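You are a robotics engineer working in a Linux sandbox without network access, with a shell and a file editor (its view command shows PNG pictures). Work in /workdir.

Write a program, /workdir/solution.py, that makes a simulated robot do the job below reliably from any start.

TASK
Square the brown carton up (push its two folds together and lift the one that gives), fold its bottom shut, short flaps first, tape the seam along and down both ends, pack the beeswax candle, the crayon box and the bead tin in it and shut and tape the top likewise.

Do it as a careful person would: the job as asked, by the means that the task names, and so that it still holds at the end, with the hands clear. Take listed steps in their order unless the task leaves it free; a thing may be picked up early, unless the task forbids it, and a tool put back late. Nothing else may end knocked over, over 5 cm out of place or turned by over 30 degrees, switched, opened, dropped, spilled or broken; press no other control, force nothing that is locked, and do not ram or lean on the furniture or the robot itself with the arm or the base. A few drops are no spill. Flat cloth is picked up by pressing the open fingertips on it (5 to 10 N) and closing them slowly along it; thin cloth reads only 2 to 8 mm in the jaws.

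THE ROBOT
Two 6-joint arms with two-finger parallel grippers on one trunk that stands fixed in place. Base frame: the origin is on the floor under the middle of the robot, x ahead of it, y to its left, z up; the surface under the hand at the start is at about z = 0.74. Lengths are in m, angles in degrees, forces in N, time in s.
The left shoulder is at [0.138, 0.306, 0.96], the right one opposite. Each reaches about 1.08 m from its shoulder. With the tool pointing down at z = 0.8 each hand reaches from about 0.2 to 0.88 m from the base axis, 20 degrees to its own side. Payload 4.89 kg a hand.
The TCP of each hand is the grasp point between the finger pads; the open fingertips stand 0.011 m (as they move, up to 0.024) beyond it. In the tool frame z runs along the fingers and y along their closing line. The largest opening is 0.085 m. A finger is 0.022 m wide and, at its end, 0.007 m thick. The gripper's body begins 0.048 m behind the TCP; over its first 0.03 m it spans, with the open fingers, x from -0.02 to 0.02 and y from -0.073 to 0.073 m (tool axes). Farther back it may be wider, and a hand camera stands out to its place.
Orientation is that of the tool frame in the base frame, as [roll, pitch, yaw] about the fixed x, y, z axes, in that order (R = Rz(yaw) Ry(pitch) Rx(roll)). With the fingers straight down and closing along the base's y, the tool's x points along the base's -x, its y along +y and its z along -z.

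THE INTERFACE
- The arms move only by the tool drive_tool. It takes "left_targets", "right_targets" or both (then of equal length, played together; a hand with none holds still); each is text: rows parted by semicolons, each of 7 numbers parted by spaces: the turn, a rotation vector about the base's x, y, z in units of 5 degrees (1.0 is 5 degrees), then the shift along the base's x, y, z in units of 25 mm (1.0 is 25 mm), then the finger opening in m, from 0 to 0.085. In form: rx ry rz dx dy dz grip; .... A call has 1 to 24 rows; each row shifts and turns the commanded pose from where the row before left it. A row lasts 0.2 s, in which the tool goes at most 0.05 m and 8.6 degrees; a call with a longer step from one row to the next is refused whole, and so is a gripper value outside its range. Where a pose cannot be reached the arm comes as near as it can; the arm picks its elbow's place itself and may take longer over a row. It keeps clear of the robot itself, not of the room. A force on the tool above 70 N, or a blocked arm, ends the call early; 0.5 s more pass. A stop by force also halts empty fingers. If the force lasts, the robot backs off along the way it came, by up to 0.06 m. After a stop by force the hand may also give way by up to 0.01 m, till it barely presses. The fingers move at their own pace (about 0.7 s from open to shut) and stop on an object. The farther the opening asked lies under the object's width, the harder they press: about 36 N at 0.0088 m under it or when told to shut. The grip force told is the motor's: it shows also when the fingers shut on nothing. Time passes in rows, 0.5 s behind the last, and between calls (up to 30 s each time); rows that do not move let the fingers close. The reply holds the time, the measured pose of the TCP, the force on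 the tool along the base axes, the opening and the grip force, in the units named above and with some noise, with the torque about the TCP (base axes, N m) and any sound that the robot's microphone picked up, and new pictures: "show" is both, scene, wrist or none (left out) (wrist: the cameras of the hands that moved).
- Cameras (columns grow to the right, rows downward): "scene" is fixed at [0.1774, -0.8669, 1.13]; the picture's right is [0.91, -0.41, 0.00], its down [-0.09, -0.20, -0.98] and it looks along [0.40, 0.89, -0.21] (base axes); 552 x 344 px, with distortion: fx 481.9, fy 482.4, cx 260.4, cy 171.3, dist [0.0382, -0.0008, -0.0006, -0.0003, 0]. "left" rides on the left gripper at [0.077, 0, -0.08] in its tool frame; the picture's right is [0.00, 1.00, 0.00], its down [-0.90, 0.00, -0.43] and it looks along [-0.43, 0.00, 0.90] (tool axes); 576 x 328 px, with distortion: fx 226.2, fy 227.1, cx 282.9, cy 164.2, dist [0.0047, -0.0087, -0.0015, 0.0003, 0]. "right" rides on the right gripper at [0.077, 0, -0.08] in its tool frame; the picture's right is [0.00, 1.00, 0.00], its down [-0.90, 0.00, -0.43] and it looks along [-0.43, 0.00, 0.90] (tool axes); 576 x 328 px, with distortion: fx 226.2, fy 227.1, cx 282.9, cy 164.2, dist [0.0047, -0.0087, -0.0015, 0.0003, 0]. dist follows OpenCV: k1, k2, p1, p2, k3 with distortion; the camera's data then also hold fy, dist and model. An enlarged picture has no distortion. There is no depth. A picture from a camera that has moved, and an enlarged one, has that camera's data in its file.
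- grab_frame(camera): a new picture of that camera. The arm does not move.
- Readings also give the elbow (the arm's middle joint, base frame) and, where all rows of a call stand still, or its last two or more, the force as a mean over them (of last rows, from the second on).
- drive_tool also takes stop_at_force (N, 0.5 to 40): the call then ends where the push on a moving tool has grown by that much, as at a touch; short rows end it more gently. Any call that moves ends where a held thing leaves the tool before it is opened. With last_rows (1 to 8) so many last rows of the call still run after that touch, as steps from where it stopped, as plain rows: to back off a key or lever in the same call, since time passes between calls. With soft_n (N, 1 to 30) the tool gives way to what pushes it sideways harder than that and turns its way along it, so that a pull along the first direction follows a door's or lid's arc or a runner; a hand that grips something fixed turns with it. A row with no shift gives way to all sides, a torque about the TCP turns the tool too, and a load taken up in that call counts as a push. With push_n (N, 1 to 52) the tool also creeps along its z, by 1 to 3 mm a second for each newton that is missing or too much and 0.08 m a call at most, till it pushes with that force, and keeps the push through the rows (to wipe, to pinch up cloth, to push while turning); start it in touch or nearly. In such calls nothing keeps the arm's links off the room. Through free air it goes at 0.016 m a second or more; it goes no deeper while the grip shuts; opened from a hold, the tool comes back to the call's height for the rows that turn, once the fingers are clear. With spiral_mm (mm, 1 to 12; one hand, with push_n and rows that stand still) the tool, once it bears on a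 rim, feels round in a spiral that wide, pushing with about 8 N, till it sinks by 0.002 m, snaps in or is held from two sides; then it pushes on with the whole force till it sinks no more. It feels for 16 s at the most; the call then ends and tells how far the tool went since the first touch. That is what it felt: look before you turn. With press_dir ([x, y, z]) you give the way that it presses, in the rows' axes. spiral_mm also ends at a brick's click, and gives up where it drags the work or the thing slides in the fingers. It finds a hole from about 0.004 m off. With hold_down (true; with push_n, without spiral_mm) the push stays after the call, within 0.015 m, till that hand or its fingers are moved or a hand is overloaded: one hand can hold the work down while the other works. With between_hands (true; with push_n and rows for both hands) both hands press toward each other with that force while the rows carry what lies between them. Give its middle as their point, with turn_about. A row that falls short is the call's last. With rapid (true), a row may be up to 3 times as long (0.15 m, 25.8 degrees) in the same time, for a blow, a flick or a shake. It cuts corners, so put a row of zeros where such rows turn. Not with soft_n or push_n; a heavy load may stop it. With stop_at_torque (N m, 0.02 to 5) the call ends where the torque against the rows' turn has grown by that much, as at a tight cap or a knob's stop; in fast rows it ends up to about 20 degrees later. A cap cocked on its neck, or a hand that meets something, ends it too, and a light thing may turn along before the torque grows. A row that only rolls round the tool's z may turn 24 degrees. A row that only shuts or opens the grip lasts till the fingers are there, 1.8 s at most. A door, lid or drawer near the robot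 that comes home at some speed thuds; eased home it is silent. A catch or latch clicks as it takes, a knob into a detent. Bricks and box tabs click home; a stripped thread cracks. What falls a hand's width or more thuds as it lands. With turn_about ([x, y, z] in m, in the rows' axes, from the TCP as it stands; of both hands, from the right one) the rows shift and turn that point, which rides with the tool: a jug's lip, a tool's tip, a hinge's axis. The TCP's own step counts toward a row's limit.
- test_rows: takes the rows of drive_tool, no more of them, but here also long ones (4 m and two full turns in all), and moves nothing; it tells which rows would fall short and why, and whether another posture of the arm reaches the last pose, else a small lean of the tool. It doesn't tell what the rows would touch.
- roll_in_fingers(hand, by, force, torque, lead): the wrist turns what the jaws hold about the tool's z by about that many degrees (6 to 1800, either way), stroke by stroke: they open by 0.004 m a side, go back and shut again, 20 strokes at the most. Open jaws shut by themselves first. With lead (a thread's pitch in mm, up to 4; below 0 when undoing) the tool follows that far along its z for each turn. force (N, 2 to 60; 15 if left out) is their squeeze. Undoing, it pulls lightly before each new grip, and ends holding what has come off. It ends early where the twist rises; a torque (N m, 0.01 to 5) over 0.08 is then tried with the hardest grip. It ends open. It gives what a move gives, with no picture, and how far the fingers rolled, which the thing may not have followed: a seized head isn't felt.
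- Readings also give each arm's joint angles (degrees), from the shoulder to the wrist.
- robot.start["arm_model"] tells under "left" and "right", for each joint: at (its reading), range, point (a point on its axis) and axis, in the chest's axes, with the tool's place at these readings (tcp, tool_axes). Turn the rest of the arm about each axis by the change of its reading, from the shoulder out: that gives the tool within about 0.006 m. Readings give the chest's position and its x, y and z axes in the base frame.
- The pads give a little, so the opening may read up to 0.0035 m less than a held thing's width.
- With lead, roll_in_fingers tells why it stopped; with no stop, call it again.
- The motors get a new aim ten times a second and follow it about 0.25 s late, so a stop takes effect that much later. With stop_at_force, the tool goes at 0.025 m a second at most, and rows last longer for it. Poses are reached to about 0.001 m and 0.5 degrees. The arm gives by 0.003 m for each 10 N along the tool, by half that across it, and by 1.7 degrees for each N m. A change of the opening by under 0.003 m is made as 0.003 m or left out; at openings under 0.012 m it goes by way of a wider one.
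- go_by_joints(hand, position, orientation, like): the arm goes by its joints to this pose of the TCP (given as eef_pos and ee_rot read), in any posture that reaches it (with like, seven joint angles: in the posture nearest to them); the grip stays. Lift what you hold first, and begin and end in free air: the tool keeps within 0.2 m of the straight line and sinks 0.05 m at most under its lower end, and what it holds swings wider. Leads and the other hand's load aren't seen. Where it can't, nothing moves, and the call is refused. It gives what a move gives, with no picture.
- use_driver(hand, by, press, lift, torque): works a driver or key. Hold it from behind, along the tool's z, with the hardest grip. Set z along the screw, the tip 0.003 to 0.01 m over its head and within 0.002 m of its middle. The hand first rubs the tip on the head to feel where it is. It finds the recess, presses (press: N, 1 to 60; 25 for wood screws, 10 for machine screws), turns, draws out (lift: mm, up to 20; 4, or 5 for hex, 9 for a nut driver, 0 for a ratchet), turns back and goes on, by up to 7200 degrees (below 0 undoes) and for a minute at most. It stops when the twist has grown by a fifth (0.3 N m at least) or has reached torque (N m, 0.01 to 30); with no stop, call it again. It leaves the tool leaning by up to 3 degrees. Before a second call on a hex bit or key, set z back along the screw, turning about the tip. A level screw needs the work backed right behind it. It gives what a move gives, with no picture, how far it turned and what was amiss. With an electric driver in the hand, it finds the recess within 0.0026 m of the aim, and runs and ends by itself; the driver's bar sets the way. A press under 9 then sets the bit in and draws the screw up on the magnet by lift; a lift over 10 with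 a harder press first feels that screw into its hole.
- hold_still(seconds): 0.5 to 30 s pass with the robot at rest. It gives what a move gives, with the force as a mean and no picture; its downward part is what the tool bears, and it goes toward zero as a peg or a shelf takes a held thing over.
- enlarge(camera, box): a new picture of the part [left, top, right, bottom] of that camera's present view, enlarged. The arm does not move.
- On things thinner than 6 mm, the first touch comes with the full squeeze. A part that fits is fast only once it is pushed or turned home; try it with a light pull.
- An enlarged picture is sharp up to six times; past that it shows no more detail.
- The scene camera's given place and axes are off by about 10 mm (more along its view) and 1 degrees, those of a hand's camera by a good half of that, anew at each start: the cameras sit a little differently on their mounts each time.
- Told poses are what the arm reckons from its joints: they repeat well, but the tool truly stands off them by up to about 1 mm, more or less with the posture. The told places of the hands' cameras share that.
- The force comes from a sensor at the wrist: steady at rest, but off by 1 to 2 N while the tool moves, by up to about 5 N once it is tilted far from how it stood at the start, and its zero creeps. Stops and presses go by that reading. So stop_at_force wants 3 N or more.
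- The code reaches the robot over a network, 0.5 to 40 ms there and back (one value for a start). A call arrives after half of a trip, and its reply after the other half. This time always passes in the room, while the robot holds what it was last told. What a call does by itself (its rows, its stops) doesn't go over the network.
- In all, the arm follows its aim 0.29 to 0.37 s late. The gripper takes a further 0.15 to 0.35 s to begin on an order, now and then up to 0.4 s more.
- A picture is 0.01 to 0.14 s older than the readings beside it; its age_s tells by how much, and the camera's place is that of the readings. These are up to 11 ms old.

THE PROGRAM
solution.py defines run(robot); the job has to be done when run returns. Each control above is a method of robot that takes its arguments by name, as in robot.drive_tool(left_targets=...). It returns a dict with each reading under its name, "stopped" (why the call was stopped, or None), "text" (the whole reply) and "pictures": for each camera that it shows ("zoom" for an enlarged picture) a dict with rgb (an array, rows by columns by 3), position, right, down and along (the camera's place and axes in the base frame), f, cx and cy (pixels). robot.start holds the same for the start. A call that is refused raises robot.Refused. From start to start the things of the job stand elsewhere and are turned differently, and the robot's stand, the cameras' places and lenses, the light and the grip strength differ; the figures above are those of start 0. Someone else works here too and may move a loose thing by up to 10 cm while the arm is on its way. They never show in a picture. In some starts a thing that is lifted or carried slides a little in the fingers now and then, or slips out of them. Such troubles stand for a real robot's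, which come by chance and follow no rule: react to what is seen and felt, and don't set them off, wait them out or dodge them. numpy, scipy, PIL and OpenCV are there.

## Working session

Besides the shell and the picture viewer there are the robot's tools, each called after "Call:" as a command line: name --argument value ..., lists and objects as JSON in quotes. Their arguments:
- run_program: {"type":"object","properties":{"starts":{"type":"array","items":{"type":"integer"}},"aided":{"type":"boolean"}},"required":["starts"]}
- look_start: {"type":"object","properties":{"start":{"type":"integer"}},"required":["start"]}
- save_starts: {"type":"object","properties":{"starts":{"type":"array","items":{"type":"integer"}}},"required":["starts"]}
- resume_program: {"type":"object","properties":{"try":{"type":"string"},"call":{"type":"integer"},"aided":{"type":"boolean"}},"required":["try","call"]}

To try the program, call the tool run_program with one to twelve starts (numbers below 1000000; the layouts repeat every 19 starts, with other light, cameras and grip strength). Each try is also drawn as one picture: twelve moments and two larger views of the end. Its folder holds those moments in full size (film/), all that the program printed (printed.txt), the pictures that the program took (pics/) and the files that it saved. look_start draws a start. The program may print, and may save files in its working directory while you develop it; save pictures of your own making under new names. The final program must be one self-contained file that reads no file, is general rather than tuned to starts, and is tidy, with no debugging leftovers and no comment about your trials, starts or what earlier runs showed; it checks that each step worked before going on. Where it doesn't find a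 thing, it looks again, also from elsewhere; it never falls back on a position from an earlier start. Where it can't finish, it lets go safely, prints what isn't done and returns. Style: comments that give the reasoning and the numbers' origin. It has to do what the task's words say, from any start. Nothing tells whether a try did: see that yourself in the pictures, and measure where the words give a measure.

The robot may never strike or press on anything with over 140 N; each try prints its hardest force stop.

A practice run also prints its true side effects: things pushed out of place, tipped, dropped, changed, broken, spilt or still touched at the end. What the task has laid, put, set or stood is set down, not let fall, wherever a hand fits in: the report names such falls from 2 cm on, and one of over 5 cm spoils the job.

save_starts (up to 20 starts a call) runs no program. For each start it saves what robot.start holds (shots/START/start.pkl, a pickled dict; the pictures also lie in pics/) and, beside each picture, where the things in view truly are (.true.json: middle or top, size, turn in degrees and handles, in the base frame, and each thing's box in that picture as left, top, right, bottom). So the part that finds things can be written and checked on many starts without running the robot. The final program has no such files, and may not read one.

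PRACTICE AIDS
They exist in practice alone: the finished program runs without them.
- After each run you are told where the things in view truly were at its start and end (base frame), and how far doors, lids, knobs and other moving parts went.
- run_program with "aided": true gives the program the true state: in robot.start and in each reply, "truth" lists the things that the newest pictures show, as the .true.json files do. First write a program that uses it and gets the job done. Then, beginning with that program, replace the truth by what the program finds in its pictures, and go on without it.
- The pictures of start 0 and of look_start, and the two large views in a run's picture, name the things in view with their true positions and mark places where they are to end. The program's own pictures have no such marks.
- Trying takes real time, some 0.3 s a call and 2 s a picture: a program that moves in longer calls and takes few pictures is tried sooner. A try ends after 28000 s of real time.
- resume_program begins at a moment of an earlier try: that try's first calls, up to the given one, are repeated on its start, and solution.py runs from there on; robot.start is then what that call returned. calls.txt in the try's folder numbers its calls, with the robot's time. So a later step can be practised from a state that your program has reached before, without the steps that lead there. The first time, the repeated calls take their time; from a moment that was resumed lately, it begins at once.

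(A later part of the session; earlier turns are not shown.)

```bash
cd /workdir && cat src/h_strokes.py; sed -n 1,290p src/i_job.py
```

```text
# ---------------------------------------------------------------- the strokes of each step
# A stroke is (speed in m a row, poses of the left hand, poses of the right hand); a hand with no
# poses holds still. Each step has a few variants, so that an arm near its limits can take another.

def pairs(speed, poses):
    return speed, [left for left, _ in poses], [right for _, right in poses]


def folds(left, right, squeeze, lap=0.003, leans=(0, 0)):
    return at_fold('left', left, squeeze, lap, leans[0]), at_fold('right', right, squeeze, lap, leans[1])


def squaring(lean):
    """From the right angle on: past it, and down on the short wall, with the carton's middle at y = 0.

    The creases spring back by 47 degrees, so the walls are bent on to their stop at about 137.
    """
    def stroke(*rows):
        return pairs(0.01, [[shifted(pose, 0.075 * Y) for pose in folds(left, right, squeeze, lap, leans)]
                            for left, right, squeeze, lap, *leans in rows])
    return [stroke((45, 45, 0.002, 0.01, 0, 0), (55, 55, 0.002, 0.01, 4, 2), (64, 64, 0.002, 0.01, 8, 6),
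                   (68.5, 68.5, 0.002, 0.01, 13, 11)),
            stroke((60, 60, 0.002, 0.01, 6, 6), (50, 48, 0.002, 0.01, 0, 6), (60, 36, 0.002, 0.01, lean / 3, 10),
                   (70, 24, 0.002, 0.01, 0.6 * lean, 18), (80, 12, 0.002, 0.01, lean, 26),
                   (86, 5, 0.001, 0.01, lean, 30), (90, 0, 0, 0.01, lean, 32)),
            stroke((90, 0, -0.02, 0, lean, 32), (90, 0, -0.03, -0.07, lean, 32))]


def walls(height, slope, gap):
    return [at_wall(hand, height, slope, gap) for hand in HANDS]


def rolling(before, after, slope, lean=0.0, angle=90):
    """Clamp the carton by its long walls and turn its near side up by angle; before and after are its middle's heights.

    A carton that leans to the left is pushed upright first, as it would jam between the hands.
    3 mm too close on either side is about 10 N. It is carried 12 mm above where its lowest edge would touch.
    """
    def beside(height, left, right):
        return at_wall('left', height, slope, left), at_wall('right', height, slope, right)

    return [pairs(0.045, [beside(before + 0.1, 0.05 + 0.22 * sin(lean), 0.05), beside(before, 0.025 + 0.15 * sin(lean), 0.025)]),
            pairs(0.006, [beside(before, 0.002, 0.008), walls(before, slope, -0.003)]),
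            pairs(0.015, [walls(before * cos(a) + after * sin(a) + 0.012, slope - a, -0.003) for a in np.linspace(0, angle, 13)]),
            pairs(0.004, [walls(after, slope - angle, -0.003)]),
            pairs(0.006, [walls(after, slope - angle, 0.025)]),
            pairs(0.045, [walls(after + 0.15, slope - angle, 0.05)])]


def creasing(rim, variant):
    """Fold the short flaps, then the long ones over them.

    Both short flaps are pushed at once, as one alone would skew the carton. They spring back half way,
    so the right hand's open fingers hold both down till the left long flap lies well over them:
    a push on a flap that is still steep would throw the light carton aside.
    """
    near_turn, left_turn, right_turn = variant

    def near(angle, off=0.0):
        return on_near_flap(rim, angle, off, near_turn)

    def left(angle, lean, off=0.0):
        return on_long_flap('left', rim, angle, lean, off, left_turn)

    def right(angle, off=0.0):
        return on_long_flap('right', rim, angle, 35, off, right_turn)

    return [(0.045, [shifted(near(0, 0.03), 0.05 * Z), near(0, 0.015)],
             [shifted(on_far_flap(rim, 0, 0.015), 0.05 * Z), on_far_flap(rim, 0, 0.015)]),
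            pairs(0.012, [(near(a), on_far_flap(rim, b)) for a, b in (
                (0, 0), (12, 12), (27, 25), (48, 40), (66, 52), (82, 64), (94, 76), (102, 88), (105, 98))]),
            (0.02, [shifted(near(105), by) for by in ([-0.015, 0, 0.022], [-0.055, 0.01, 0.03])], []),
            (0.045, [(np.array([-0.15, 0.15, rim + 0.11]), leaning(unit(X - Y), 25), 0.0),
                     shifted(left(0, 55, 0.02), 0.02 * Z), left(0, 55, 0.02)], []),
            (0.01, [left(a, 55) for a in (0, 10, 20, 35, 55, 68)] + [left(78, 50)], []),
            (0.03, [], [shifted(on_far_flap(rim, 98), 0.12 * Z), shifted(right(0, 0.02), 0.07 * Z), right(0, 0.02)]),
            (0.012, [left(84, 42), left(90, 35), left(90, 35, -0.004)], []),
            (0.012, [], [right(a) for a in (0, 10, 20, 35, 55, 70, 82, 90)] + [right(90, -0.004)]),
            (0.015, [left(90, 35, 0.09)], [right(90, 0.09)])]


def ends(strokes):
    """Both hands' poses at the start and at the end of each stroke."""
    ways = {hand: [] for hand in HANDS}
    for _, *poses in strokes:
        for hand, way in zip(HANDS, poses):
            way = way or ways[hand][-1:]
            ways[hand] += [way[0], way[-1]]
    return ways


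SLOPES = (45, 60, 30, 75)
CREASINGS = ((0, 0, 0), (-35, 30, 0), (0, 0, 30), (-35, 30, 30))

TAPINGS = (list(itertools.product((100, 90), (40, 60, 20))), list(itertools.product((25, 38), (-90, -60))))


def before_taping(top, hold=HELD):
    """The gun's way in from the right to behind the far wall. Its hold is measured at the first of these poses."""
    return [with_roller(np.array([x, y, top - 0.06]), dive, hold)
            for x, y, dive in ((0.11, -0.17, 72), (0.138, -0.115, 78), (0.138, 0, 80))]


def after_taping(top, dive, hold=HELD):
    """The gun's way from the near wall round the right corner; raised, it is the sooner back over the table."""
    return [with_roller(np.array(point), a, hold) for *point, a in (
        (-0.143, 0, top - 0.06, dive), (-0.146, -0.06, top - 0.06, 50), (-0.135, -0.14, 0.05, 55))]


def taping_ends(rim, part, variant):
    """The outermost poses of the taping's far part (0) and near part (1)."""
    top = rim + 0.0045
    if part == 0:
        dive, lean = variant
        left = [facing_gun(top), shifted(on_both_flaps(top, lean), 0.055 * Z)] + [on_both_flaps(top, lean)] * 5
        right, places = before_taping(top)[:1] + before_taping(top), ((0.135, -0.06, dive), (0.128, 0.006, dive), (0.05, 0.012, 60))
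    else:
        dive, towards = variant
        left = [beside_seam(top, towards)] * 5
        right, places = after_taping(top, dive), ((-0.02, 0.012, 50), (-0.12, 0.012, dive))
    return dict(left=left, right=right + [with_roller(np.array([x, 0, top + z]), a) for x, z, a in places], load=GUN_LOAD)


# Where the goods go along the carton, the fingers' lean there, and how far off its middle each is held.
# The leans keep the gripper's camera and body off the end flaps; the goods stand 8 mm apart.
SLOTS = {CANDLE: (0.078, 20, 0.0), CRAYONS: (-0.06, -15, 0.03), TIN: (0.0165, 0, 0.0)}
CARRY = 0.235      # the height at which they are carried: 2 cm clear of the open flaps


# ---------------------------------------------------------------- handling

class Worker:
    """What the steps of the job are made of: strokes in a frame, presses, picking up and setting down."""
    HIGH = 0.3      # the hands travel this high over the table: the carton stands up to 0.252

    def __init__(self, robot):
        self.arms = Arms(robot)
        self.eyes = Eyes(robot, self.arms)
        self.room = self.site = self.gun_home = self.gun_rest = self.seen = None
        self.places, self.lies = {}, {thing: thing for thing in LIES}
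        self.carton, self.state, self.shape, self.views = None, 'flat', None, []
        self.packed, self.taped = [], []

    def easiest(self, frame, variants, ways):
        """The first variant of a step that the arms take with ease, or else the easiest."""
        return max(variants, key=lambda variant: min(1, *self.room.ease(frame, **ways(variant))))

    def play(self, frame, strokes, rest=0):
        for speed, *poses in strokes:
            self.arms.move(speed, rest=rest, **{hand: on(frame, way) for hand, way in zip(HANDS, poses) if way})

    def come_to(self, frame, stroke):
        """Take both hands through free air to where a stroke begins."""
        self.arms.travel(**{hand: on(frame, way[0]) for hand, way in zip(HANDS, stroke[1:]) if way})

    def park(self, *hands):
        """Take hands well aside from the site."""
        sides = {hand: level(heading(self.site - BASE[hand]) + 50 * SIDE[hand]) for hand in hands}
        goals = {hand: (BASE[hand] + 0.47 * out + 0.15 * Z, leaning(out, 0), 0.085) for hand, out in sides.items()}
        if any(apart(self.arms.aim[hand], goal)[0] > 0.01 for hand, goal in goals.items()):
            self.arms.travel(**goals)

    def idle(self):
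        """The force readings while nothing is touched; the sensors' zero creeps and changes with the tilt."""
        return {hand: self.arms.force(hand) for hand in HANDS}

    def push(self, hand, idle, direction):
        return (idle[hand] - self.arms.force(hand)) @ direction

    def check_squeeze(self, frame, idle, low, high):
        """Make sure that both hands press on what lies between them, and not too hard."""
        pushes = [self.push(hand, idle, -side * level(frame[2] + 90)) for hand, side in SIDE.items()]
        log('squeeze', pushes)
        if not low < min(pushes) <= max(pushes) < high:
            raise Failed('the carton does not lie between the hands as it should')

    def bear(self, force, first, idle, direction, **poses):
        """Make hands push in a direction with this force.

        poses[hand](f) is the pose that would push with f if all stood exactly where it was seen.
        Returns the f that it really takes for each hand.
        """
        told, missing, gain = (dict.fromkeys(poses, value) for value in (first, 0.0, 1.0))
        for _ in range(9):
            self.arms.move(0.004, rest=2, **{hand: poses[hand](told[hand]) for hand in poses})
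            for hand in poses:
                before, missing[hand] = missing[hand], force - self.push(hand, idle, direction)
                if before * missing[hand] < 0:      # overshot
                    gain[hand] = 0.55
                told[hand] += gain[hand] * np.clip(missing[hand], -7, 7)
            log('bear', force, told, missing)
            if all(abs(m) < 0.4 + 0.12 * force for m in missing.values()):
                return told
        raise Failed('a hand does not meet the carton where it was seen')

    @staticmethod
    def above(hand, pose, height):
        """The pose at another height over the table, moved in or out as far as the arm's reach demands."""
        p = pose[0] + (TABLE + height - pose[0][2]) * Z
        options = [p + by * level(heading(p - BASE[hand])) for by in sorted(np.arange(-0.15, 0.151, 0.01), key=abs)]
        return max(options, key=lambda p: min(slack(hand, p, pose[1]), 5)), pose[1], pose[2]

    def locate(self, thing):
        """Look at a thing with the nearer hand."""
        hand = min(HANDS, key=lambda hand: np.linalg.norm(self.places[thing][:2] - BASE[hand][:2]))
        self.park(OTHER[hand])
        self.lies[thing], self.places[thing], self.seen = self.eyes.locate(thing, hand, self.places[thing])

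    def grip(self, thing, hand, grasp, height=HIGH):
        """Grip a thing that has just been located; grasp(place) is the hand's pose when it holds it.

        A second picture from close by shows if it still lies there, and sharpens the measure.
        """
        def short_of(pose, by, opening):
            return pose[0] + by * Z - 0.4 * by * pose[1][:, 2], pose[1], opening

        lie, wide = self.lies[thing], self.lies[thing].width + 0.026
        hover = short_of(grasp(self.places[thing]), 0.065, 0.085)
        self.park(OTHER[hand])
        self.arms.travel(**{hand: self.above(hand, hover, height)})
        self.arms.move(0.035, **{hand: hover})
        view = self.eyes.look(hand)
        place, confirmed = self.eyes.measure([view], lie, self.places[thing])
        if confirmed < 0.45 or np.linalg.norm(place[:2] - self.places[thing][:2]) > 0.015:
            raise Failed(f'the {thing.name} is not where it was seen')
        self.places[thing] = self.eyes.measure([view, self.seen], lie, self.places[thing])[0]
        goal = grasp(self.places[thing])
        self.arms.move(0.02, **{hand: short_of(goal, 0.04, wide)})
        if self.arms.move(0.005, **{hand: short_of(goal, 0, wide)}, stop_at_force=6):
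            raise Failed(f'the fingers do not get down beside the {thing.name}')
        self.arms.set_opening(hand, goal[2])
        log('gripped', thing.name, self.arms.width(hand))
        if abs(self.arms.width(hand) - lie.width) > 0.004:
            self.arms.set_opening(hand, wide)
            raise Failed(f'the fingers have missed the {thing.name}')
        self.arms.loads[hand] = thing, goal

    def lower(self, hand, goal):
        """Let the hand down till what it holds rests; returns how much sooner than at the goal that was."""
        weight = 6 if self.arms.loads[hand][0] is GUN else 3
        touched = self.arms.move(0.005, stop_at_force=weight, **{hand: shifted(goal, -0.016 * Z)})
        log('lowered', touched, self.arms.pose(hand)[0] - goal[0])
        if not touched:
            raise Failed('a thing does not come to rest where it should')
        return self.arms.pose(hand)[0][2] - goal[0][2]

    def release(self, hand, opening):
        del self.arms.loads[hand]
        self.arms.set_opening(hand, opening)

    def carry(self, hand, goal, height=HIGH):
        """Carry a thing at a height to the open table; goal is the hand's pose when it lies there."""
        self.arms.travel(**{hand: self.above(hand, goal, height)})
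        self.set_down(hand, goal)

    def set_down(self, hand, goal):
        """A thing that has turned in the fingers hangs lower, so the hand feels its way down from the start."""
        if not self.arms.move(0.03, stop_at_force=10, **{hand: shifted(goal, 0.034 * Z)}):
            self.lower(hand, goal)
        self.release(hand, min(self.lies[self.arms.loads[hand][0]].width + 0.032, 0.085))
        self.arms.move(0.015, **{hand: shifted(self.arms.aim[hand], -0.07 * goal[1][:, 2])})    # so that no finger hooks it
        self.arms.rise(hand, self.HIGH)

    def forget_load(self, hand):
        """Note where a thing has left a hand, to seek it there."""
        self.places[self.arms.loads.pop(hand)[0]][:2] = self.arms.pose(hand)[0][:2]

    def recover(self):
        """After a mishap: draw the hands back, and put back what they still hold.

        A thing that can't be put back is set down on whatever is below it.
        """
        arms = self.arms
        try:
            for hand in [hand for hand in arms.loads if not arms.holds(hand)]:
                self.forget_load(hand)
            for hand in [hand for hand in HANDS if hand not in arms.loads]:
                with contextlib.suppress(OutOfReach):
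                    arms.move(0.015, **{hand: shifted(arms.aim[hand], -0.04 * arms.aim[hand][1][:, 2])})
            for hand in HANDS:
                with contextlib.suppress(OutOfReach):
                    arms.rise(hand, self.HIGH)
            for hand, (_, back) in list(arms.loads.items()):
                self.park(OTHER[hand])
                self.carry(hand, back)
        except Slipped:
            self.recover()
        except Failed:
            for hand in list(arms.loads):
                self.forget_load(hand)
                with contextlib.suppress(Failed):
                    arms.move(0.005, stop_at_force=6, **{hand: shifted(arms.aim[hand], (TABLE + 0.026 - arms.aim[hand][0][2]) * Z)})
                with contextlib.suppress(Failed):
                    arms.set_opening(hand, 0.085)
                    arms.rise(hand, self.HIGH)


# ---------------------------------------------------------------- the job

class Job(Worker):

    # -- choosing the place to work

    def look_around(self):
        views, self.places = self.eyes.survey()
        self.room = Room(views, self.places[FLAT], self.places[GUN])
        self.gun_home, self.gun_rest = self.places[GUN].copy(), self.places[GUN].copy()
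        coarse = box(np.arange(-0.2, 0.21, 0.01), np.arange(-0.2, 0.21, 0.02), range(-50, 31, 10))
        fine = box(np.arange(-0.012, 0.013, 0.003), np.arange(-0.02, 0.021, 0.005), range(-4, 5, 2))
        self.site = self.carton = self.best_site(self.best_site(self.places[FLAT] * [1, 1, 0] + coarse) + fine)

    def site_ease(self, sites):
        """For these places and headings of the carton, the ease of the hardest of all steps."""
        feet = all_placed(sites, FOOT)
        ease = np.minimum(self.room.lookup(self.room.to_edge, feet) / 0.02, self.room.gaps(feet) / 0.03).min(axis=1)
        ease = np.where(ease > 0.45, np.minimum(ease, 1.6), -99)
        steps = [[taping_ends(rim, part, v) for v in variants] for rim in RIM.values() for part, variants in enumerate(TAPINGS)]
        steps += [[ends(rolling(*heights, slope)) for slope in SLOPES] for heights in ((0.1135, 0.0555), (0.12, 0.12))]
        steps += [[ends(squaring(lean)) for lean in (0, 30)]]
        steps += [[ends(creasing(rim, variant)) for variant in CREASINGS] for rim in RIM.values()]
        for variants in steps:
            hopeful = ease >= min(-0.5, ease.max() - 0.6)
            ease[hopeful] = np.minimum(ease[hopeful], np.max([self.room.ease(sites[hopeful], **ways) for ways in variants], axis=0))
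            ease[~hopeful] = -99
        return ease

    def best_site(self, sites):
        ease = self.site_ease(sites)
        log('site ease', ease.max(), sites[np.argmax(ease - np.abs(sites[:, 2]) / 50)])
        return sites[np.argmax(ease - np.abs(sites[:, 2]) / 50)]

    # -- squaring

    def find_flat(self):
        """Measure the flat carton; returns its frame, with x along its folds."""
        near = self.places[FLAT]
        for distance, lean in ((0.43, 22), (0.55, 10)):
            views = self.eyes.look_aslant(near + [0, 0, 90], 0, distance, lean)
            rough = search(views, FLAT, near, 0.2, near[2] + np.arange(-45, 46, 5))[0]
            place, confirmed = self.eyes.measure(views, FLAT, rough)
            log('flat', place)
            if confirmed > 0.5:
                self.places[FLAT] = place
                return place + [0, 0, 90]
        raise Failed('the flat carton is not to be seen')

    def place_for_flat(self, here):
        """Where the flat carton has to lie so that the fingers get at both folds; None if it lies well."""
        frames = np.r_[[here], self.site + box(np.arange(-0.08, 0.121, 0.01), np.arange(-0.12, 0.121, 0.005), range(-25, 26, 5))]
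        first, *later = (all_placed(here + share * (frames - here), FLAT_OUTLINE @ turn(Z, 90)) for share in (0, 0.33, 0.66, 1))
        keep = self.room.gaps(np.concatenate(later, axis=1)).min(axis=1) >= min(self.room.gaps(first).min(), 0.005) - 0.001
        keep &= self.room.lookup(self.room.to_edge, later[-1]).min(axis=1) > -0.05
        frames = np.r_[[here], frames[keep]]
        _, left, right = pairs(0, [[shifted(pose, -0.035 * Y) for pose in folds(angle, 0, -0.004)] for angle in (0, 25)])
        ease = self.room.ease(frames, left=left, right=right)
        ease[0] -= max(abs(here[2] - self.site[2]) - 25, 0) / 5       # in the air it is turned by 30 degrees at most
        far = sum(np.linalg.norm((frames - end) * [1, 1, 0.002], axis=1) for end in (here, self.site))
        best = np.argmax(np.minimum(ease, 1.2) - 2 * far)
        log('drag', here, frames[best], ease[0], ease[best])
        return frames[best] if ease[0] < 0.5 and ease[best] > ease[0] + 0.2 else None

    def drag(self, here, goal):
        """Slide the flat carton with a shut hand pressed on either half of it."""
        def hands(variant, height):
            x, y, lean = variant
            return {hand: [fingertips([x, y * side, height], leaning(level(-55 * side), lean), 0.0)] for hand, side in SIDE.items()}

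        def pressing(hand, frame):          # the carton is 11 mm thick there, and the arm gives 0.4 mm a newton
            return lambda force: on(frame, hands(variant, 0.0125 - 0.0004 * force)[hand][0])

        variant = self.easiest([here, goal], list(itertools.product((0, -0.04), (0.14, 0.11), (15, 45))), lambda v: hands(v, 0.011))
        self.come_to(here, (0, *hands(variant, 0.1).values()))
        self.play(here, [(0.045, *hands(variant, 0.03).values())], rest=2)
        told = self.bear(6, 3, self.idle(), -Z, **{hand: pressing(hand, here) for hand in HANDS})
        self.arms.move(0.008, 2, **{hand: [pressing(hand, f)(told[hand]) for f in np.linspace(here, goal, 9)] for hand in HANDS})
        self.places[FLAT] = goal - [0, 0, 90]
        self.play(goal, [(0.02, *hands(variant, 0.1).values())])

    def square(self):
        """Push the two folds together, lift the left one, which gives, and bend the walls past the right angle."""
        here = self.find_flat()
        for _ in range(3):
            goal = self.place_for_flat(here)
            if goal is None:
                break
            self.drag(here, goal)
            here = self.find_flat()
        # The hinge between the two lower walls lies 0.035 right of the middle; it ends 0.075 left of the site.
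        start, end = here - 0.035 * level(here[2] + 90), self.site + 0.075 * level(self.site[2] + 90)
        down = pairs(0.04, [[shifted(p, rise * Z) for p in folds(0, 0, -0.007)] for rise in (0.12, 0.02)])
        self.come_to(start, down)
        place, confirmed = self.eyes.measure([self.eyes.look(hand) for hand in HANDS], FLAT, self.places[FLAT])
        if confirmed < 0.45 or np.linalg.norm((place - self.places[FLAT])[:2]) > 0.008:
            raise Failed('the flat carton is not where it was seen')
        self.play(start, [down, pairs(0.01, [folds(0, 0, -0.007)])], rest=2)
        idle = self.idle()
        self.play(start, [pairs(0.004, [folds(0, 0, 0.0085)])], rest=2)
        self.check_squeeze(start, idle, 10, 35)
        self.play(start, [pairs(0.01, [folds(angle, 0, squeeze) for angle, squeeze in (
            (1, 0.0085), (2, 0.0085), (3, 0.0085), (4, 0.008), (6, 0.008), (10, 0.007), (15, 0.006), (20, 0.005))])], rest=2)
        self.check_squeeze(start, idle, 5, 30)
        rows = [on(start + (end - start) * share, list(folds(*row))) for share, *row in (
            (0, 25, 5, 0.004), (0.1, 27, 15, 0.003, 0.005), (0.3, 29.5, 24, 0.0025, 0.007), (0.5, 32, 32, 0.002, 0.008),
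            (0.7, 35, 35, 0.002, 0.009), (0.9, 38, 38, 0.002, 0.01), (1, 45, 45, 0.002, 0.01))]
        self.arms.move(0.012, left=[row[0] for row in rows], right=[row[1] for row in rows])
        self.play(self.site, squaring(self.easiest(self.site, (0, 30), lambda lean: ends(squaring(lean)))))
        self.carton = self.site - 0.015 * level(self.site[2] + 90)

    # -- the squared carton

    def fit_carton(self, views, state, near):
        """The numbers of a state's model within 0.12 of a place, and the share of its outline that is confirmed."""
        model, _, shape, spread = STATES[state]
        expected = np.r_[near, shape]
        found, confirmed = max((fit(views, model, start, [0.015, 0.015, 5, *spread])
                                for start in (expected, sweep(views, model, expected, 0.12))), key=lambda f: f[1])
        in_sight = np.mean([len(outline(view, [solid for solid, _ in model(found)])[0]) for view in views])
```

```bash
cd /workdir && sed -n 290,560p src/i_job.py
```

```text
        in_sight = np.mean([len(outline(view, [solid for solid, _ in model(found)])[0]) for view in views])
        return found, confirmed * ramp(in_sight, 0, 60) * np.all(np.abs(found[3:] - shape) < 4 * np.array(spread))

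    def carton_is(self, goal):
        """Measure the carton, and tell whether it has reached this state or is still as it was.

        If it is not where it was left, it is sought all around from farther off, and then measured there.
        """
        states = sorted({goal, self.state} - {'flat'})
        for distance, lean in ((0.43, 22), (0.55, 10), (0.43, 22)):
            self.views = self.eyes.look_aslant(self.carton, STATES[goal][1], distance, lean)
            shifts = box((0, -0.2, 0.2), (0, -0.2, 0.2), (0, -60, 60)) if distance > 0.5 else [0]
            state, found, confirmed = max(((state, *self.fit_carton(self.views, state, self.carton + shift))
                                           for state in states for shift in shifts), key=lambda option: option[2])
            log('carton', state, found, confirmed)
            if confirmed > 0.5:
                moved, self.carton = np.linalg.norm((found[:3] - self.carton)[:2]), found[:3]
                if moved < 0.06 or distance < 0.5:
                    self.state, self.shape = state, found[3:]
                    return state == goal
        if self.state != 'flat':
            raise Failed('the carton does not stand as it should')
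        return False

    def check_unmoved(self, views, within=(0.018, 0.012, 6)):
        """Make sure that nothing has moved the carton since it was measured.

        A close view shows few of its edges, which other places may fit as well; so the old place is tried first.
        """
        model, _, _, spread = STATES[self.state]
        expected = np.r_[self.carton, self.shape]
        stays = fit(views, model, expected, [0.001, 0.001, 0.4, *spread], (6, 3, 2))[1]
        found, confirmed = fit(views, model, expected, [0.015, 0.015, 5, *spread], (24, 16, 10, 6, 3, 2))
        off = (found[:3] - self.carton) @ turn(Z, self.carton[2])
        log('unmoved', self.state, off, confirmed, stays)
        if stays < max(0.4, confirmed) and (confirmed < 0.25 or np.any(np.abs(off) > within)):
            raise Failed('the carton is not where it was seen')

    def approach(self, stroke):
        self.come_to(self.carton, stroke)
        self.check_unmoved([self.eyes.look(hand) for hand in HANDS])

    def roll_over(self, before, after, angle=90, goal=None):
        """Turn the carton over by angle between both hands, and set it down at the goal, or else at the site."""
        lean, goal = self.shape[0] if self.state == 'squared' else 0, self.site if goal is None else goal
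        slope = self.easiest([self.carton, goal], [slope - 45 + angle / 2 for slope in SLOPES],
                             lambda slope: ends(rolling(before, after, slope, lean, angle)))
        come, squeeze, roll, *leave = rolling(before, after, slope, lean, angle)
        log('slope', slope, goal)
        self.approach(come)
        self.play(self.carton, [come], rest=2)
        idle = self.idle()
        self.play(self.carton, [squeeze], rest=2)
        self.check_squeeze(self.carton, idle, 4, 18)
        frames = np.linspace(self.carton, goal, len(roll[1]))
        self.arms.move(roll[0], **{hand: list(map(on, frames, way)) for hand, way in zip(HANDS, roll[1:])})
        self.carton = goal
        self.play(goal, leave)

    def clamp_height(self):
        return RIM[self.state.split()[0]] - 0.04

    def carry_to(self, goal):
        self.carton_is(self.state)
        self.roll_over(self.clamp_height(), self.clamp_height(), 0, goal)
        self.carton_is(self.state)

    def keep_at_site(self):
        """Carry the carton back if it has been pushed to where the work is hard; tells if it had to."""
        here, there = (self.site_ease(place[None])[0] for place in (self.carton, self.site))
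        log('keep', here, there)
        if here < min(0.4, there - 0.4):
            self.tidy_gun()
            self.carry_to(self.site)
            return True

    def make_way(self):
        """Carry the carton away from a gun that has fallen too close to it; tells if it had to."""
        handle = placed(self.places[GUN], -0.06 * X)
        if from_box(handle, self.carton, (0.114, 0.0785), 0.23) > 0.12:
            return False
        goals = self.carton + box(np.arange(-0.15, 0.151, 0.01), np.arange(-0.2, 0.21, 0.02), (0,))
        self.room.mark_gun(self.places[GUN])
        first, *later = (self.room.gaps(all_placed(self.carton + share * (goals - self.carton), FOOT)).min(axis=1)
                         for share in (0, 0.33, 0.66, 1))
        goals = goals[(np.min(later, axis=0) >= np.minimum(first, 0.01))
                      & (self.room.lookup(self.room.to_edge, all_placed(goals, FOOT)).min(axis=1) > 0)]
        ease = np.max([self.room.ease(goals, **ends(rolling(*[self.clamp_height()] * 2, slope - 45, angle=0)))
                       for slope in SLOPES], axis=0)
        gap = np.array([from_box(handle, goal, (0.114, 0.0785), 0.23) for goal in goals])
        score = np.minimum(ease, 0.5) + 10 * np.minimum(gap, 0.14) - np.linalg.norm(goals - self.carton, axis=1)
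        log('make way', goals[score.argmax()], ease[score.argmax()], gap[score.argmax()])
        self.carry_to(goals[score.argmax()])
        self.room.mark_gun(None)
        return True

    def fold(self, end):
        self.keep_at_site()
        strokes = creasing(RIM[end], self.easiest(self.carton, CREASINGS, lambda v: ends(creasing(RIM[end], v))))
        self.approach(strokes[0])
        self.play(self.carton, strokes)

    def gaps_around(self, thing):
        """A function that tells how far points are from all that stands around a thing."""
        def gaps(points):
            carton = from_box(points, self.carton, (0.112, 0.077), 0.178 if 'top' in self.state else 0.23, thing is not GUN)
            if thing is GUN:
                return np.minimum(carton, self.room.gaps(points))
            # On the map the goods and their board are one patch, so they are taken one by one instead.
            others = [from_box(points, self.places[other], (0.0425, 0.025) if other is CRAYONS else (0.023, 0.023), 0.043)
                      for other in GOODS if other is not thing]
            return np.min([carton, self.room.gaps(points, -0.1), *others], axis=0)
        return gaps

    # -- the tape gun

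    def gun_ease(self, places, hand='right', poses=(at_gun(TAKEN), at_gun(HELD))):
        way = [(p + height * Z, R, opening) for p, R, _ in poses for height, opening in ((0.004, 0.05), (0.07, 0.085), (0.17, 0.085))]
        return self.room.ease(places, gaps=self.gaps_around(GUN), **{hand: way})

    def place_for_gun(self, hand, pose, margin=-0.03):
        """The free place nearest to the gun's home at which a hand takes this pose, and the gun is easy to take for taping.

        The gun keeps margin from the table's edge, and leaves the site free.
        """
        moves = box(*[np.arange(-0.24, 0.241, 0.015)] * 2, range(-180, 180, 10))
        body = all_placed(self.gun_home + moves, np.concatenate(GUN_BODY)[::6])
        room = np.min([self.gaps_around(GUN)(body), from_box(body, self.site, (0.13, 0.11), 0.2),
                       self.room.lookup(self.room.to_edge, body) - margin], axis=(0, 2))
        moves = moves[room > min(0.01, room.max() - 0.002)]
        ease, taking = self.gun_ease(self.gun_home + moves, hand, [pose]), self.gun_ease(self.gun_home + moves)
        best = np.argmax(5 * np.minimum(ease, 0.5) + np.clip(taking, -1, 0.6) - np.linalg.norm(moves * [1, 1, 0.002], axis=1))
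        log('place for gun', hand, self.gun_home + moves[best], moves[best], ease[best], taking[best])
        return self.gun_home + moves[best]

    def skimming(self, way):
        """The gun's way through these poses, raised only as far as the table and the things on it demand.

        Should the gun slip out, it then has no speed to bounce off the table or to throw the carton over.
        """
        way = [way[0]] + [row for a, b in zip(way, way[1:]) for row in even_way('right', a, b)]
        lifts = np.arange(0, 0.31, 0.01)
        ease = self.room.eases((0, 0, 0), load=GUN_LOAD, gaps=self.gaps_around(GUN),
                               right=[shifted(row, (lift - TABLE) * Z) for row in way for lift in lifts]).reshape(len(way), -1)
        needs = lifts[np.argmax(np.minimum(ease, 0.6) - lifts, axis=1)]
        rows_off = np.abs(np.subtract.outer(*[np.arange(len(way))] * 2))
        lifts = (needs - 0.025 * np.maximum(rows_off - 1, 0)).max(axis=1)
        log('skim', np.round(needs, 2), np.round(ease[np.arange(len(way)), np.int32(np.round(lifts * 100))], 1))
        return [shifted(row, lift * Z) for row, lift in zip(way, lifts)]

    def carry_gun(self, *way):
        self.arms.move(0.035, right=self.skimming([self.arms.aim['right'], *way]))

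    def lay_gun_better(self):
        """Bring the gun nearer to lying well. The right hand also tips a fallen one; the left only fetches it."""
        lie, here = self.lies[GUN], self.places[GUN]
        ease, hand, grasp = max(((self.gun_ease(here, hand, [grasp])[0], hand, grasp) for hand in HANDS[::-1]
                                 for grasp in at_handle(lie)), key=lambda option: min(option[0], 0.4))
        log('lay better', LIES[GUN].index(lie), ease, hand, grasp[1][:, 2], grasp[1][:, 0])
        if ease < 0.1 and self.make_way():
            return
        if ease < -0.7:
            raise Failed('no hand gets at the tape gun')
        if hand == 'right' and lie is not GUN:
            pose = tipped(lie, grasp)
            place = self.place_for_gun(hand, pose, 0.04)
        else:
            pose = grasp[0], turn(Y, -3) @ grasp[1], 0.0        # it sags in the fingers
            place = self.place_for_gun(hand, pose)
        height = grasp[0][2] + (0.1 if np.all(np.abs(wrap(place - here)) < (0.1, 0.1, 30)) else 0.27)     # or over the carton
        self.grip(GUN, hand, lambda place: on(place, grasp))
        self.arms.rise(hand, grasp[0][2] + 0.03, 0.008)
        self.arms.rise(hand, height)
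        self.carry(hand, on(place, pose), height)
        self.places[GUN] = place

    def lay_gun_right(self):
        """Find the gun. If it has fallen, or lies awkwardly, lay it so that it can be taken for taping."""
        self.room.mark_gun(None)
        for _ in range(7):
            self.locate(GUN)
            if self.lies[GUN] is GUN and self.gun_ease(self.places[GUN])[0] > 0.3:
                return
            self.lay_gun_better()
        raise Failed('the tape gun does not lie so that it can be taken')

    def grip_gun(self):
        self.gun_rest = self.place_for_gun('right', at_gun(HELD))
        self.grip(GUN, 'right', lambda place: on(place, at_gun(TAKEN)))
        self.arms.loads['right'] = GUN, on(self.gun_rest, at_gun(HELD))

    def put_gun_back(self, *way):
        self.carry_gun(*way, shifted(self.arms.loads['right'][1], 0.035 * Z))
        self.set_down('right', self.arms.loads['right'][1])
        self.places[GUN] = self.gun_rest.copy()

    def gun_rests(self):
        off = self.places[GUN] - self.gun_rest
        return self.lies[GUN] is GUN and np.hypot(*off[:2]) < 0.02 and abs(wrap(off[2])) < 10

    def tidy_gun(self):
        if not self.gun_rests():
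            self.lay_gun_right()
            self.grip_gun()
            self.arms.rise('right', 0.06, 0.008)
            self.put_gun_back()

    def gun_is_back(self):
        self.locate(GUN)
        self.room.mark_gun(self.places[GUN])
        return self.gun_rests()

    # -- taping

    def measure_hold(self, top):
        """See how the gun sits in the fingers. Tape does not catch under a roller that is 3 degrees askew."""
        self.carry_gun(on(self.carton, before_taping(top)[0]))
        views = self.eyes.look_from(left=on(self.carton, facing_gun(top)))
        self.check_unmoved(views, (0.018, 0.006, 2.5))
        hold, confirmed = fit(views, partial(gun_in_hand, self.arms.pose('right')), HELD, (0.008, 0.004, 5), (16, 10, 6, 3, 2))
        log('hold', hold, confirmed)
        if confirmed < 0.4 or np.any(np.abs(hold - HELD) > (0.02, 0.01, 9)):
            raise Failed('the tape gun does not sit in the fingers as it should')
        self.arms.loads['right'] = GUN, on(self.gun_rest, at_gun(hold))
        return hold

    def lay_tape(self, end):
        """Roll the tape up the far wall, along the seam and down the near wall, while the left hand holds the carton.

        Tape sticks from 4 N on, and much more than 6 N would pry the gun out of the fingers. The gun may
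        slide in them, so where its roller stands is felt anew on the carton's top.
        """
        frame, top, arms, away = self.carton, RIM[end] + 0.0045, self.arms, level(self.carton[2])
        (far_dive, lean), (near_dive, towards) = (
            self.easiest(frame, variants, partial(taping_ends, RIM[end], part)) for part, variants in enumerate(TAPINGS))
        hold = self.measure_hold(top)

        def roller(x, z, dive):
            return on(frame, with_roller(np.array([x, 0, top + z]), dive, hold))

        def seam(x, z, facing, dive, force=6, more=0.0):
            return on(frame, on_seam(x, top + z, facing, dive, force, hold - more * X))

        def feel_top(x, dive, first, idle):
            told = self.bear(6, first, idle, -Z, right=lambda f: seam(x, 0, 90, dive, more=0.001 * (6 - f)))['right']
            return 0.001 * (told - 6) * X

        def roll_wall(side, dive, heights, force, idle):
            told = force
            for z in heights:
                arms.move(0.005, right=seam(side * 0.114, z, 90 - 90 * side, dive, told))
                told = self.bear(force, told, idle, -side * away, right=partial(seam, side * 0.114, z, 90 - 90 * side, dive))['right']
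            return told

        def pressing(pose):
            return lambda force: on(frame, shifted(pose, -0.00065 * force * Z))

        flaps, side = on_both_flaps(top, lean), beside_seam(top, towards)
        arms.move(0.03, rest=2, left=on(frame, [shifted(flaps, by) for by in ([0.02, 0, 0.07], 0.052 * Z)]))
        idle = self.idle()
        arms.move(0.01, left=pressing(flaps)(16))
        self.bear(13, 16, idle, -Z, left=pressing(flaps))
        log('variants', far_dive, lean, near_dive, towards)

        # The far wall. Tape that has caught is heard as it comes off the roll; else it is pressed harder.
        arms.move(0.025, rest=2, right=on(frame, before_taping(top, hold)[1:]) + [roller(0.138, -0.06, far_dive)])
        probe('beside')
        idle = self.idle()
        for force in (5.7, 7):
            rips = arms.rips
            told = roll_wall(1, far_dive, (-0.06, -0.04, -0.02), force, idle)
```

```bash
cd /workdir && sed -n 560,770p src/i_job.py; sed -n 170,215p runs/069_start141/log.txt | cut -c1-260
```

```text
            told = roll_wall(1, far_dive, (-0.06, -0.04, -0.02), force, idle)
            arms.move(0.005, right=[seam(0.114, 0.002, 0, far_dive, told), roller(0.132, 0.006, far_dive)])
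            if arms.rips > rips + 1:
                break
            arms.move(0.012, right=[roller(0.136, 0, far_dive), roller(0.136, -0.06, far_dive)])
        else:
            raise Failed('the tape does not catch')

        # The top. Once its far part is taped, the left hand changes over to beside the seam.
        arms.move(0.008, 4, right=[roller(0.13, 0.024, 80), roller(0.115, 0.028, 68), roller(0.102, 0.026, 60)])
        hold += feel_top(0.102, 60, -2, idle)
        arms.move(0.006, right=seam(0.045, 0, 90, 60))
        hold += feel_top(0.045, 60, 6, idle)
        arms.move(0.015, left=[on(frame, shifted(flaps, by)) for by in ([0, 0, 0.012], [-0.04, 0, 0.05], [-0.04, 0.14, 0.07])])
        arms.travel(left=on(frame, shifted(side, 0.05 * Z + 0.1 * Y)))
        arms.move(0.006, right=seam(-0.02, 0, 90, 50))
        arms.move(0.02, rest=2, left=on(frame, shifted(side, 0.02 * Z)))
        self.bear(13, 13, self.idle(), -Z, left=pressing(side))
        hold += feel_top(-0.03, 48, 6, idle)
        arms.move(0.006, right=[seam(-0.06, 0, 90, 42), seam(-0.09, 0, 90, near_dive + 6)])
        hold += feel_top(-0.09, near_dive + 6, 6, idle)
        log('slid', hold)

        # The near wall. The roller swings wide round the edge, where it would wedge.
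        arms.move(0.005, rest=2, right=[seam(-0.106, 0, 90, near_dive + 4), *(roller(x, z, near_dive) for x, z in (
            (-0.115, 0.013), (-0.126, 0.009), (-0.135, -0.001), (-0.137, -0.009)))])
        roll_wall(-1, near_dive, (-0.009, -0.025, -0.042, -0.06), 6, self.idle())
        probe('near')
        self.taped.append(end)

        # The tape parts when the gun is drawn 0.1 away from where it sticks.
        arms.move(0.015, right=on(frame, after_taping(top, near_dive, hold)))
        arms.move(0.015, left=on(frame, shifted(side, 0.06 * Z)))

    def tape(self, end):
        self.lay_gun_right()
        if self.keep_at_site():
            self.lay_gun_right()
        self.grip_gun()
        self.carton_is(self.state)
        log('STEP gun')
        self.arms.rise('right', 0.06, 0.008)
        self.lay_tape(end)
        self.put_gun_back()

    def is_taped(self, end):
        """Whether tape is seen every 2 cm along the seam, and 4 cm down both ends.

        It gleams when seen against the light, so the top is looked at from both ends.
        """
        top = RIM[end] + 0.0045
        self.carton_is(end + ' shut')
        if end not in self.taped:
            return False
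        self.taped.remove(end)
        views = list(self.views)
        for side in (-1, 1):
            def poses(lean):
                pose = over_end(top, side, lean)
                return [shifted(pose, -0.11 * side * X + (top + 0.16 - pose[0][2]) * Z), pose]

            hand, lean = self.easiest(self.carton, list(itertools.product(HANDS, (0, 15))), lambda v: {v[0]: poses(v[1])})
            self.park(OTHER[hand])
            for pose in on(self.carton, poses(lean)):
                views += self.eyes.look_from(**{hand: pose})
            self.arms.rise(hand, top + 0.15)
        spots = [([x, 0, top], Z) for x in np.linspace(-0.1, 0.1, 11)]
        spots += [([side * 0.114, 0, top - down], side * X) for side in (-1, 1) for down in (0.016, 0.028, 0.04)]
        contrasts = np.max([[tape_contrast(view, self.carton, *spot) for spot in spots] for view in views], axis=0)
        log('tape', np.round(contrasts.min(axis=1), 2))
        if contrasts.min() > 0.2:       # bare card gives up to 0.1, tape 0.3 to 1.4
            self.state = end + ' shut'
        return contrasts.min() > 0.2

    # -- packing

    def grasp_ease(self, thing, hand, frames, lean, off):
        way = [shifted(at_goods(lean, off), height * Z) for height in (0.004, 0.1, 0.2)]
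        return self.room.ease(frames, gaps=self.gaps_around(thing), **{hand: way})

    def best_grasp(self, thing, hands, leans, off):
        """The first way to take one of the goods that is easy, or else the easiest: (ease, hand, lean, turn)."""
        turns = np.array((0, 180) if len(self.lies[thing].headings) > 1 else range(-180, 180, 10))
        options = []
        for lean, hand in itertools.product(leans, hands):
            ease = self.grasp_ease(thing, hand, self.places[thing][:3] + turns[:, None] * Z, lean, off)
            options.append((ease.max(), hand, lean, turns[ease.argmax()]))
        log('grasp', thing.name, options)
        return max(options, key=lambda option: min(option[0], 0.5))

    def take(self, thing, hand, lean, turned, off):
        """Pick one of the goods up. It is gripped as high as if it stood on the board, wherever it stands."""
        p, R, _ = shifted(at_goods(lean, off), BOARD * Z)
        opening = self.lies[thing].width - 0.006        # a firm grip, but less than the hardest
        self.grip(thing, hand, lambda place: on(place[:3] + turned * Z, (p, R, opening)), CARRY)
        self.arms.rise(hand, CARRY)

    def packing_hands(self, thing):
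        x, lean, off = SLOTS[thing]
        way = [shifted(at_goods(lean, off), x * X + height * Z) for height in (0, 0.2)]
        ease = {hand: self.room.ease(self.carton, **{hand: way})[0] for hand in HANDS}
        return [hand for hand in HANDS if ease[hand] >= min(0.5, max(ease.values()))]

    def bring_near(self, thing):
        """Fetch a thing that can't be taken as it has to be for packing, and set it down where it can."""
        _, hand, lean, turned = self.best_grasp(thing, HANDS, (0, 20, 30, 40, 48), 0)
        spots = self.carton + box(*[np.arange(-0.3, 0.31, 0.02)] * 2, range(-100, 101, 20))
        local = np.abs((spots - self.carton) @ turn(Z, self.carton[2]))[:, :2]
        spots = spots[((local - [0.114, 0.0785]).max(axis=1) > 0.07) & (self.room.lookup(self.room.to_things, spots) > 0.06)
                      & (self.room.lookup(self.room.to_edge, spots) > 0.05)]
        ease = np.minimum(self.grasp_ease(thing, hand, spots, lean, 0), np.max(
            [self.grasp_ease(thing, h, spots, *SLOTS[thing][1:]) for h in self.packing_hands(thing)], axis=0))
        spot = spots[np.argmax(np.minimum(ease, 0.8) - np.linalg.norm((spots - self.places[thing][:3])[:, :2], axis=1))]
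        log('bring near', thing.name, hand, lean, spot, ease.max())
        self.take(thing, hand, lean, turned, 0)
        self.carry(hand, (*on(spot, shifted(at_goods(lean), 0.004 * Z))[:2], self.arms.aim[hand][2]), CARRY)
        self.places[thing] = np.r_[spot, 0]
        self.locate(thing)

    def pack(self, thing):
        x, lean, off = SLOTS[thing]
        self.keep_at_site()
        self.locate(thing)
        if self.best_grasp(thing, self.packing_hands(thing), (lean,), off)[0] < 0.1:
            self.bring_near(thing)
        _, hand, _, turned = self.best_grasp(thing, self.packing_hands(thing), (lean,), off)
        self.take(thing, hand, lean, turned, off)
        width = self.lies[thing].width

        def at(x, height, opening=width - 0.006):
            return (*on(self.carton, shifted(at_goods(lean, off), x * X + height * Z))[:2], opening)

        entry = x - 0.015 * np.sign(x) * (abs(x) > 0.03)
        self.check_unmoved(self.eyes.look_from(**{hand: self.above(hand, at(entry, 0), CARRY)}))
        self.arms.move(0.025, **{hand: [at(entry, 0.07), at(x, 0.05)]}, rest=1)
        if self.lower(hand, at(x, 0.01)) > 0.024:       # more than it can have slid in the fingers
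            raise Failed(f'the {thing.name} meets something on its way into the carton')
        self.release(hand, width + 0.008)
        self.arms.move(0.02, **{hand: [at(x, 0.05, width + 0.008), at(entry, 0.07, width + 0.008)]})
        self.arms.rise(hand, self.HIGH)
        self.places[thing] = np.r_[self.carton + x * level(self.carton[2]), 0.0075]
        self.packed.append(thing)

    def is_packed(self, thing):
        """Whether the thing has been set down in the carton and is seen there."""
        if thing in self.packed:
            hand = self.packing_hands(thing)[0]
            view, = self.eyes.look_from(**{hand: self.eyes.viewpoint(hand, self.carton, 0.05, 0.42, self.carton[2])})
            _, place, sure = self.eyes.recognise(view, thing, self.places[thing])
            if sure < SURE or np.any(np.abs((place[:3] - self.carton) @ turn(Z, self.carton[2]))[:2] > (0.1, 0.065)):
                self.packed.remove(thing)
        return self.carton_is('top open') and thing in self.packed

    # -- the whole job

    def steps(self):
        """Each step's name, what is done, and the check that it has worked."""
        def closing(end):
            return [(f'fold the {end}', partial(self.fold, end), partial(self.carton_is, end + ' folded')),
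                    (f'tape the {end}', partial(self.tape, end), partial(self.is_taped, end)),
                    (f'put the gun back after taping the {end}', self.tidy_gun, self.gun_is_back)]

        def rolled(name, before, after, state):
            return name, partial(self.roll_over, before, after), partial(self.carton_is, state)

        return [('find the things', self.look_around, lambda: self.site is not None),
                ('square the carton', self.square, partial(self.carton_is, 'squared')),
                rolled('stand it bottom up', 0.1135, 0.126, 'bottom open'), *closing('bottom'),
                rolled('turn it on its end', 0.126, 0.1135, 'on its end'), rolled('stand it upright', 0.1135, 0.0555, 'top open'),
                *[(f'pack the {thing.name}', partial(self.pack, thing), partial(self.is_packed, thing)) for thing in GOODS],
                *closing('top')]

    def attempt(self, name, action):
        """What an action or a check returns; after a mishap, None."""
        try:
            return action()
        except Failed as mishap:
            print(f'{name}: {mishap}')
            log('MISHAP', name, mishap)
            self.recover()

    def do(self, name, action, worked):
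        for _ in range(5):
            self.attempt(name, action)
            if self.attempt(name, worked):
                return
        raise Failed('five attempts have failed')


def run(robot):
    job = Job(robot)
    steps = job.steps()
    try:
        while steps:
            job.do(*steps[0])
            del steps[0]
        print('The carton is packed, and taped at its bottom and its top.')
    except Exception as reason:         # whatever it is, the hands must not stay loaded
        print(f'Given up: {reason}. Not done: {"; ".join(name for name, *_ in steps)}.')
        job.recover()
    if job.site is not None:
        with contextlib.suppress(Failed):
            job.park(*HANDS)
[247 t=462] recognise bead tin [[[0.9453, -0.0934, -4.0969, 0.006], 0.9948], [[0.9379, -0.0974, 109.6568, 0.0094], 0.7915]]
[247 t=462] grasp bead tin [[-2.4804, 'right', 0, np.int64(-180)]]
[247 t=462] grasp bead tin [[-5.2972, 'left', 0, np.int64(-180)], [-2.4804, 'right', 0, np.int64(-180)], [-2.1444, 'left', 20, np.int64(-30)], [0.95, 'right', 20, np.int64(60)], [-0.8632, 'left', 30, np.int64(-30)], [0.3991, 'right', 30, np.int64(80)], [1.2617
[247 t=462] bring near bead tin right 20 [0.8216, -0.0679, -77.5131] 4.7072
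[250 t=466] measure bead tin [0.9483, -0.0924, -5.7215, 0.001] [0.003, 0.001, -1.6246, -0.005] 0.9783
[250 t=466] measure bead tin [0.9483, -0.0923, -4.6511, 0.0008] [0.003, 0.0011, -0.5542, -0.0052] 0.9762
[253 t=472] gripped bead tin 0.0483
[254 t=474] MISHAP pack the bead tin the fingers have missed the bead tin
[261 t=484] carton top open [0.6615, -0.3082, 2.5698, -1.2677, 2.0118, 0.8695, 0.3061, -1.0261] 0.717
      true: backB=90 backT=1 backW=92 frontB=90 frontT=1 leftB=90 leftT=0 leftW=88 rightB=90 rightT=0 rightW=88 c=[0.657, -0.232, 0.792] yaw=2.0 tilt=89
[261 t=484] keep 0.2544 0.3319
[264 t=491] measure bead tin [0.9069, -0.1748, 2.3691, -0.0006] [0.0086, -0.0025, 2.3691, -0.0014] 1.0
[264 t=491] measure bead tin [0.9013, -0.1725, 108.1519, 0.0023] [0.003, -0.0002, 8.1519, 0.0015] 0.6364
[264 t=491] recognise bead tin [[[0.9069, -0.1748, 2.3691, -0.0006], 0.994], [[0.9013, -0.1725, 108.1519, 0.0023], 0.8137]]
[266 t=492] measure bead tin [0.9069, -0.1743, -0.1547, -0.0004] [0.005, 0.0005, -0.1547, -0.0011] 1.0
[266 t=492] measure bead tin [0.9014, -0.1777, 87.4488, 0.0023] [0.0044, 0.0021, -12.5512, 0.0015] 0.6429
[266 t=492] recognise bead tin [[[0.9069, -0.1743, -0.1547, -0.0004], 0.9961], [[0.9014, -0.1777, 87.4488, 0.0023], 0.8131]]
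[266 t=492] grasp bead tin [[0.2525, 'right', 0, np.int64(-160)]]
[266 t=492] grasp bead tin [[0.2525, 'right', 0, np.int64(-160)]]
[269 t=500] measure bead tin [0.9003, -0.1755, -0.2499, 0.0003] [-0.0066, -0.0012, -0.0952, 0.0007] 1.0
[269 t=500] measure bead tin [0.9033, -0.1743, -10.8126, 0.0066] [-0.0036, -0.0, -10.6578, 0.007] 1.0
    270 right hand out of reach, approached as far as the arm can: row 2 (row 2: joint 6 at its end (1 is at the shoulder); short by 0.009 m and 3.0 degrees)
    271 right hand out of reach, approached as far as the arm can: row 1 (row 1: joint 6 at its end (1 is at the shoulder); short by 0.008 m and 3.0 degrees)
    272 right hand out of reach, approached as far as the arm can: row 1 (row 1: joint 6 at its end (1 is at the shoulder); short by 0.006 m and 3.0 degrees)
[272 t=502] MISHAP pack the bead tin the right hand does not reach its goal
[280 t=515] carton top open [0.6617, -0.3079, 2.4986, -1.2532, 2.2212, 1.1415, 0.778, -1.1331] 0.719
      true: backB=90 backT=1 backW=92 frontB=90 frontT=1 leftB=90 leftT=0 leftW=88 rightB=90 rightT=0 rightW=88 c=[0.657, -0.232, 0.792] yaw=2.0 tilt=89
[280 t=515] keep 0.2728 0.3319
[283 t=521] measure bead tin [0.905, -0.175, 3.9383, 0.0048] [0.0066, 0.0043, 3.9383, -0.0018] 1.0
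[283 t=521] measure bead tin [0.8995, -0.1776, 105.6768, 0.0079] [0.0012, 0.0017, -4.3232, 0.0012] 0.575
[283 t=521] recognise bead tin [[[0.905, -0.175, 3.9383, 0.0048], 0.9949], [[0.8995, -0.1776, 105.6768, 0.0079], 0.7913]]
[283 t=521] grasp bead tin [[0.3973, 'right', 0, np.int64(-160)]]
[283 t=521] grasp bead tin [[0.3973, 'right', 0, np.int64(-160)]]
[286 t=528] measure bead tin [0.9003, -0.1758, 4.0559, 0.0008] [-0.0047, -0.0008, 0.1176, -0.004] 1.0
[286 t=528] measure bead tin [0.9032, -0.1744, -8.1525, 0.0074] [-0.0017, 0.0006, -12.0909, 0.0025] 1.0
[289 t=535] gripped bead tin 0.0529
[292 t=543] unmoved top open [0.0073, -0.0018, -0.7191] 0.7499 0.7545
    294 stopped in row 11 (right hand): the force on the tool changed by as much as was asked; the commanded
[295 t=550] lowered True [0.0001, -0.0004, -0.0028]
[300 t=556] measure bead tin [0.6805, -0.3071, 6.9421, 0.0058] [0.0023, 0.0001, 6.9421, -0.0017] 1.0
[300 t=556] measure bead tin [0.6779, -0.3077, 67.4354, 0.0065] [-0.0003, -0.0005, -12.5646, -0.001] 0.6667
[300 t=556] recognise bead tin [[[0.6805, -0.3071, 6.9421, 0.0058], 0.9973], [[0.6779, -0.3077, 67.4354, 0.0065], 0.8251]]
[303 t=560] carton top open [0.6617, -0.3078, 2.4233, -1.3775, 2.1136, 1.0441, 0.4326, -0.9447] 0.7175
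      true: backB=90 backT=1 backW=92 frontB=90 frontT=1 leftB=90 leftT=0 leftW=88 rightB=90 rightT=0 rightW=88 c=[0.657, -0.232, 0.792] yaw=2.0 tilt=89
[303 t=560] STEP fold the top
[303 t=560] keep 0.29 0.3319
```

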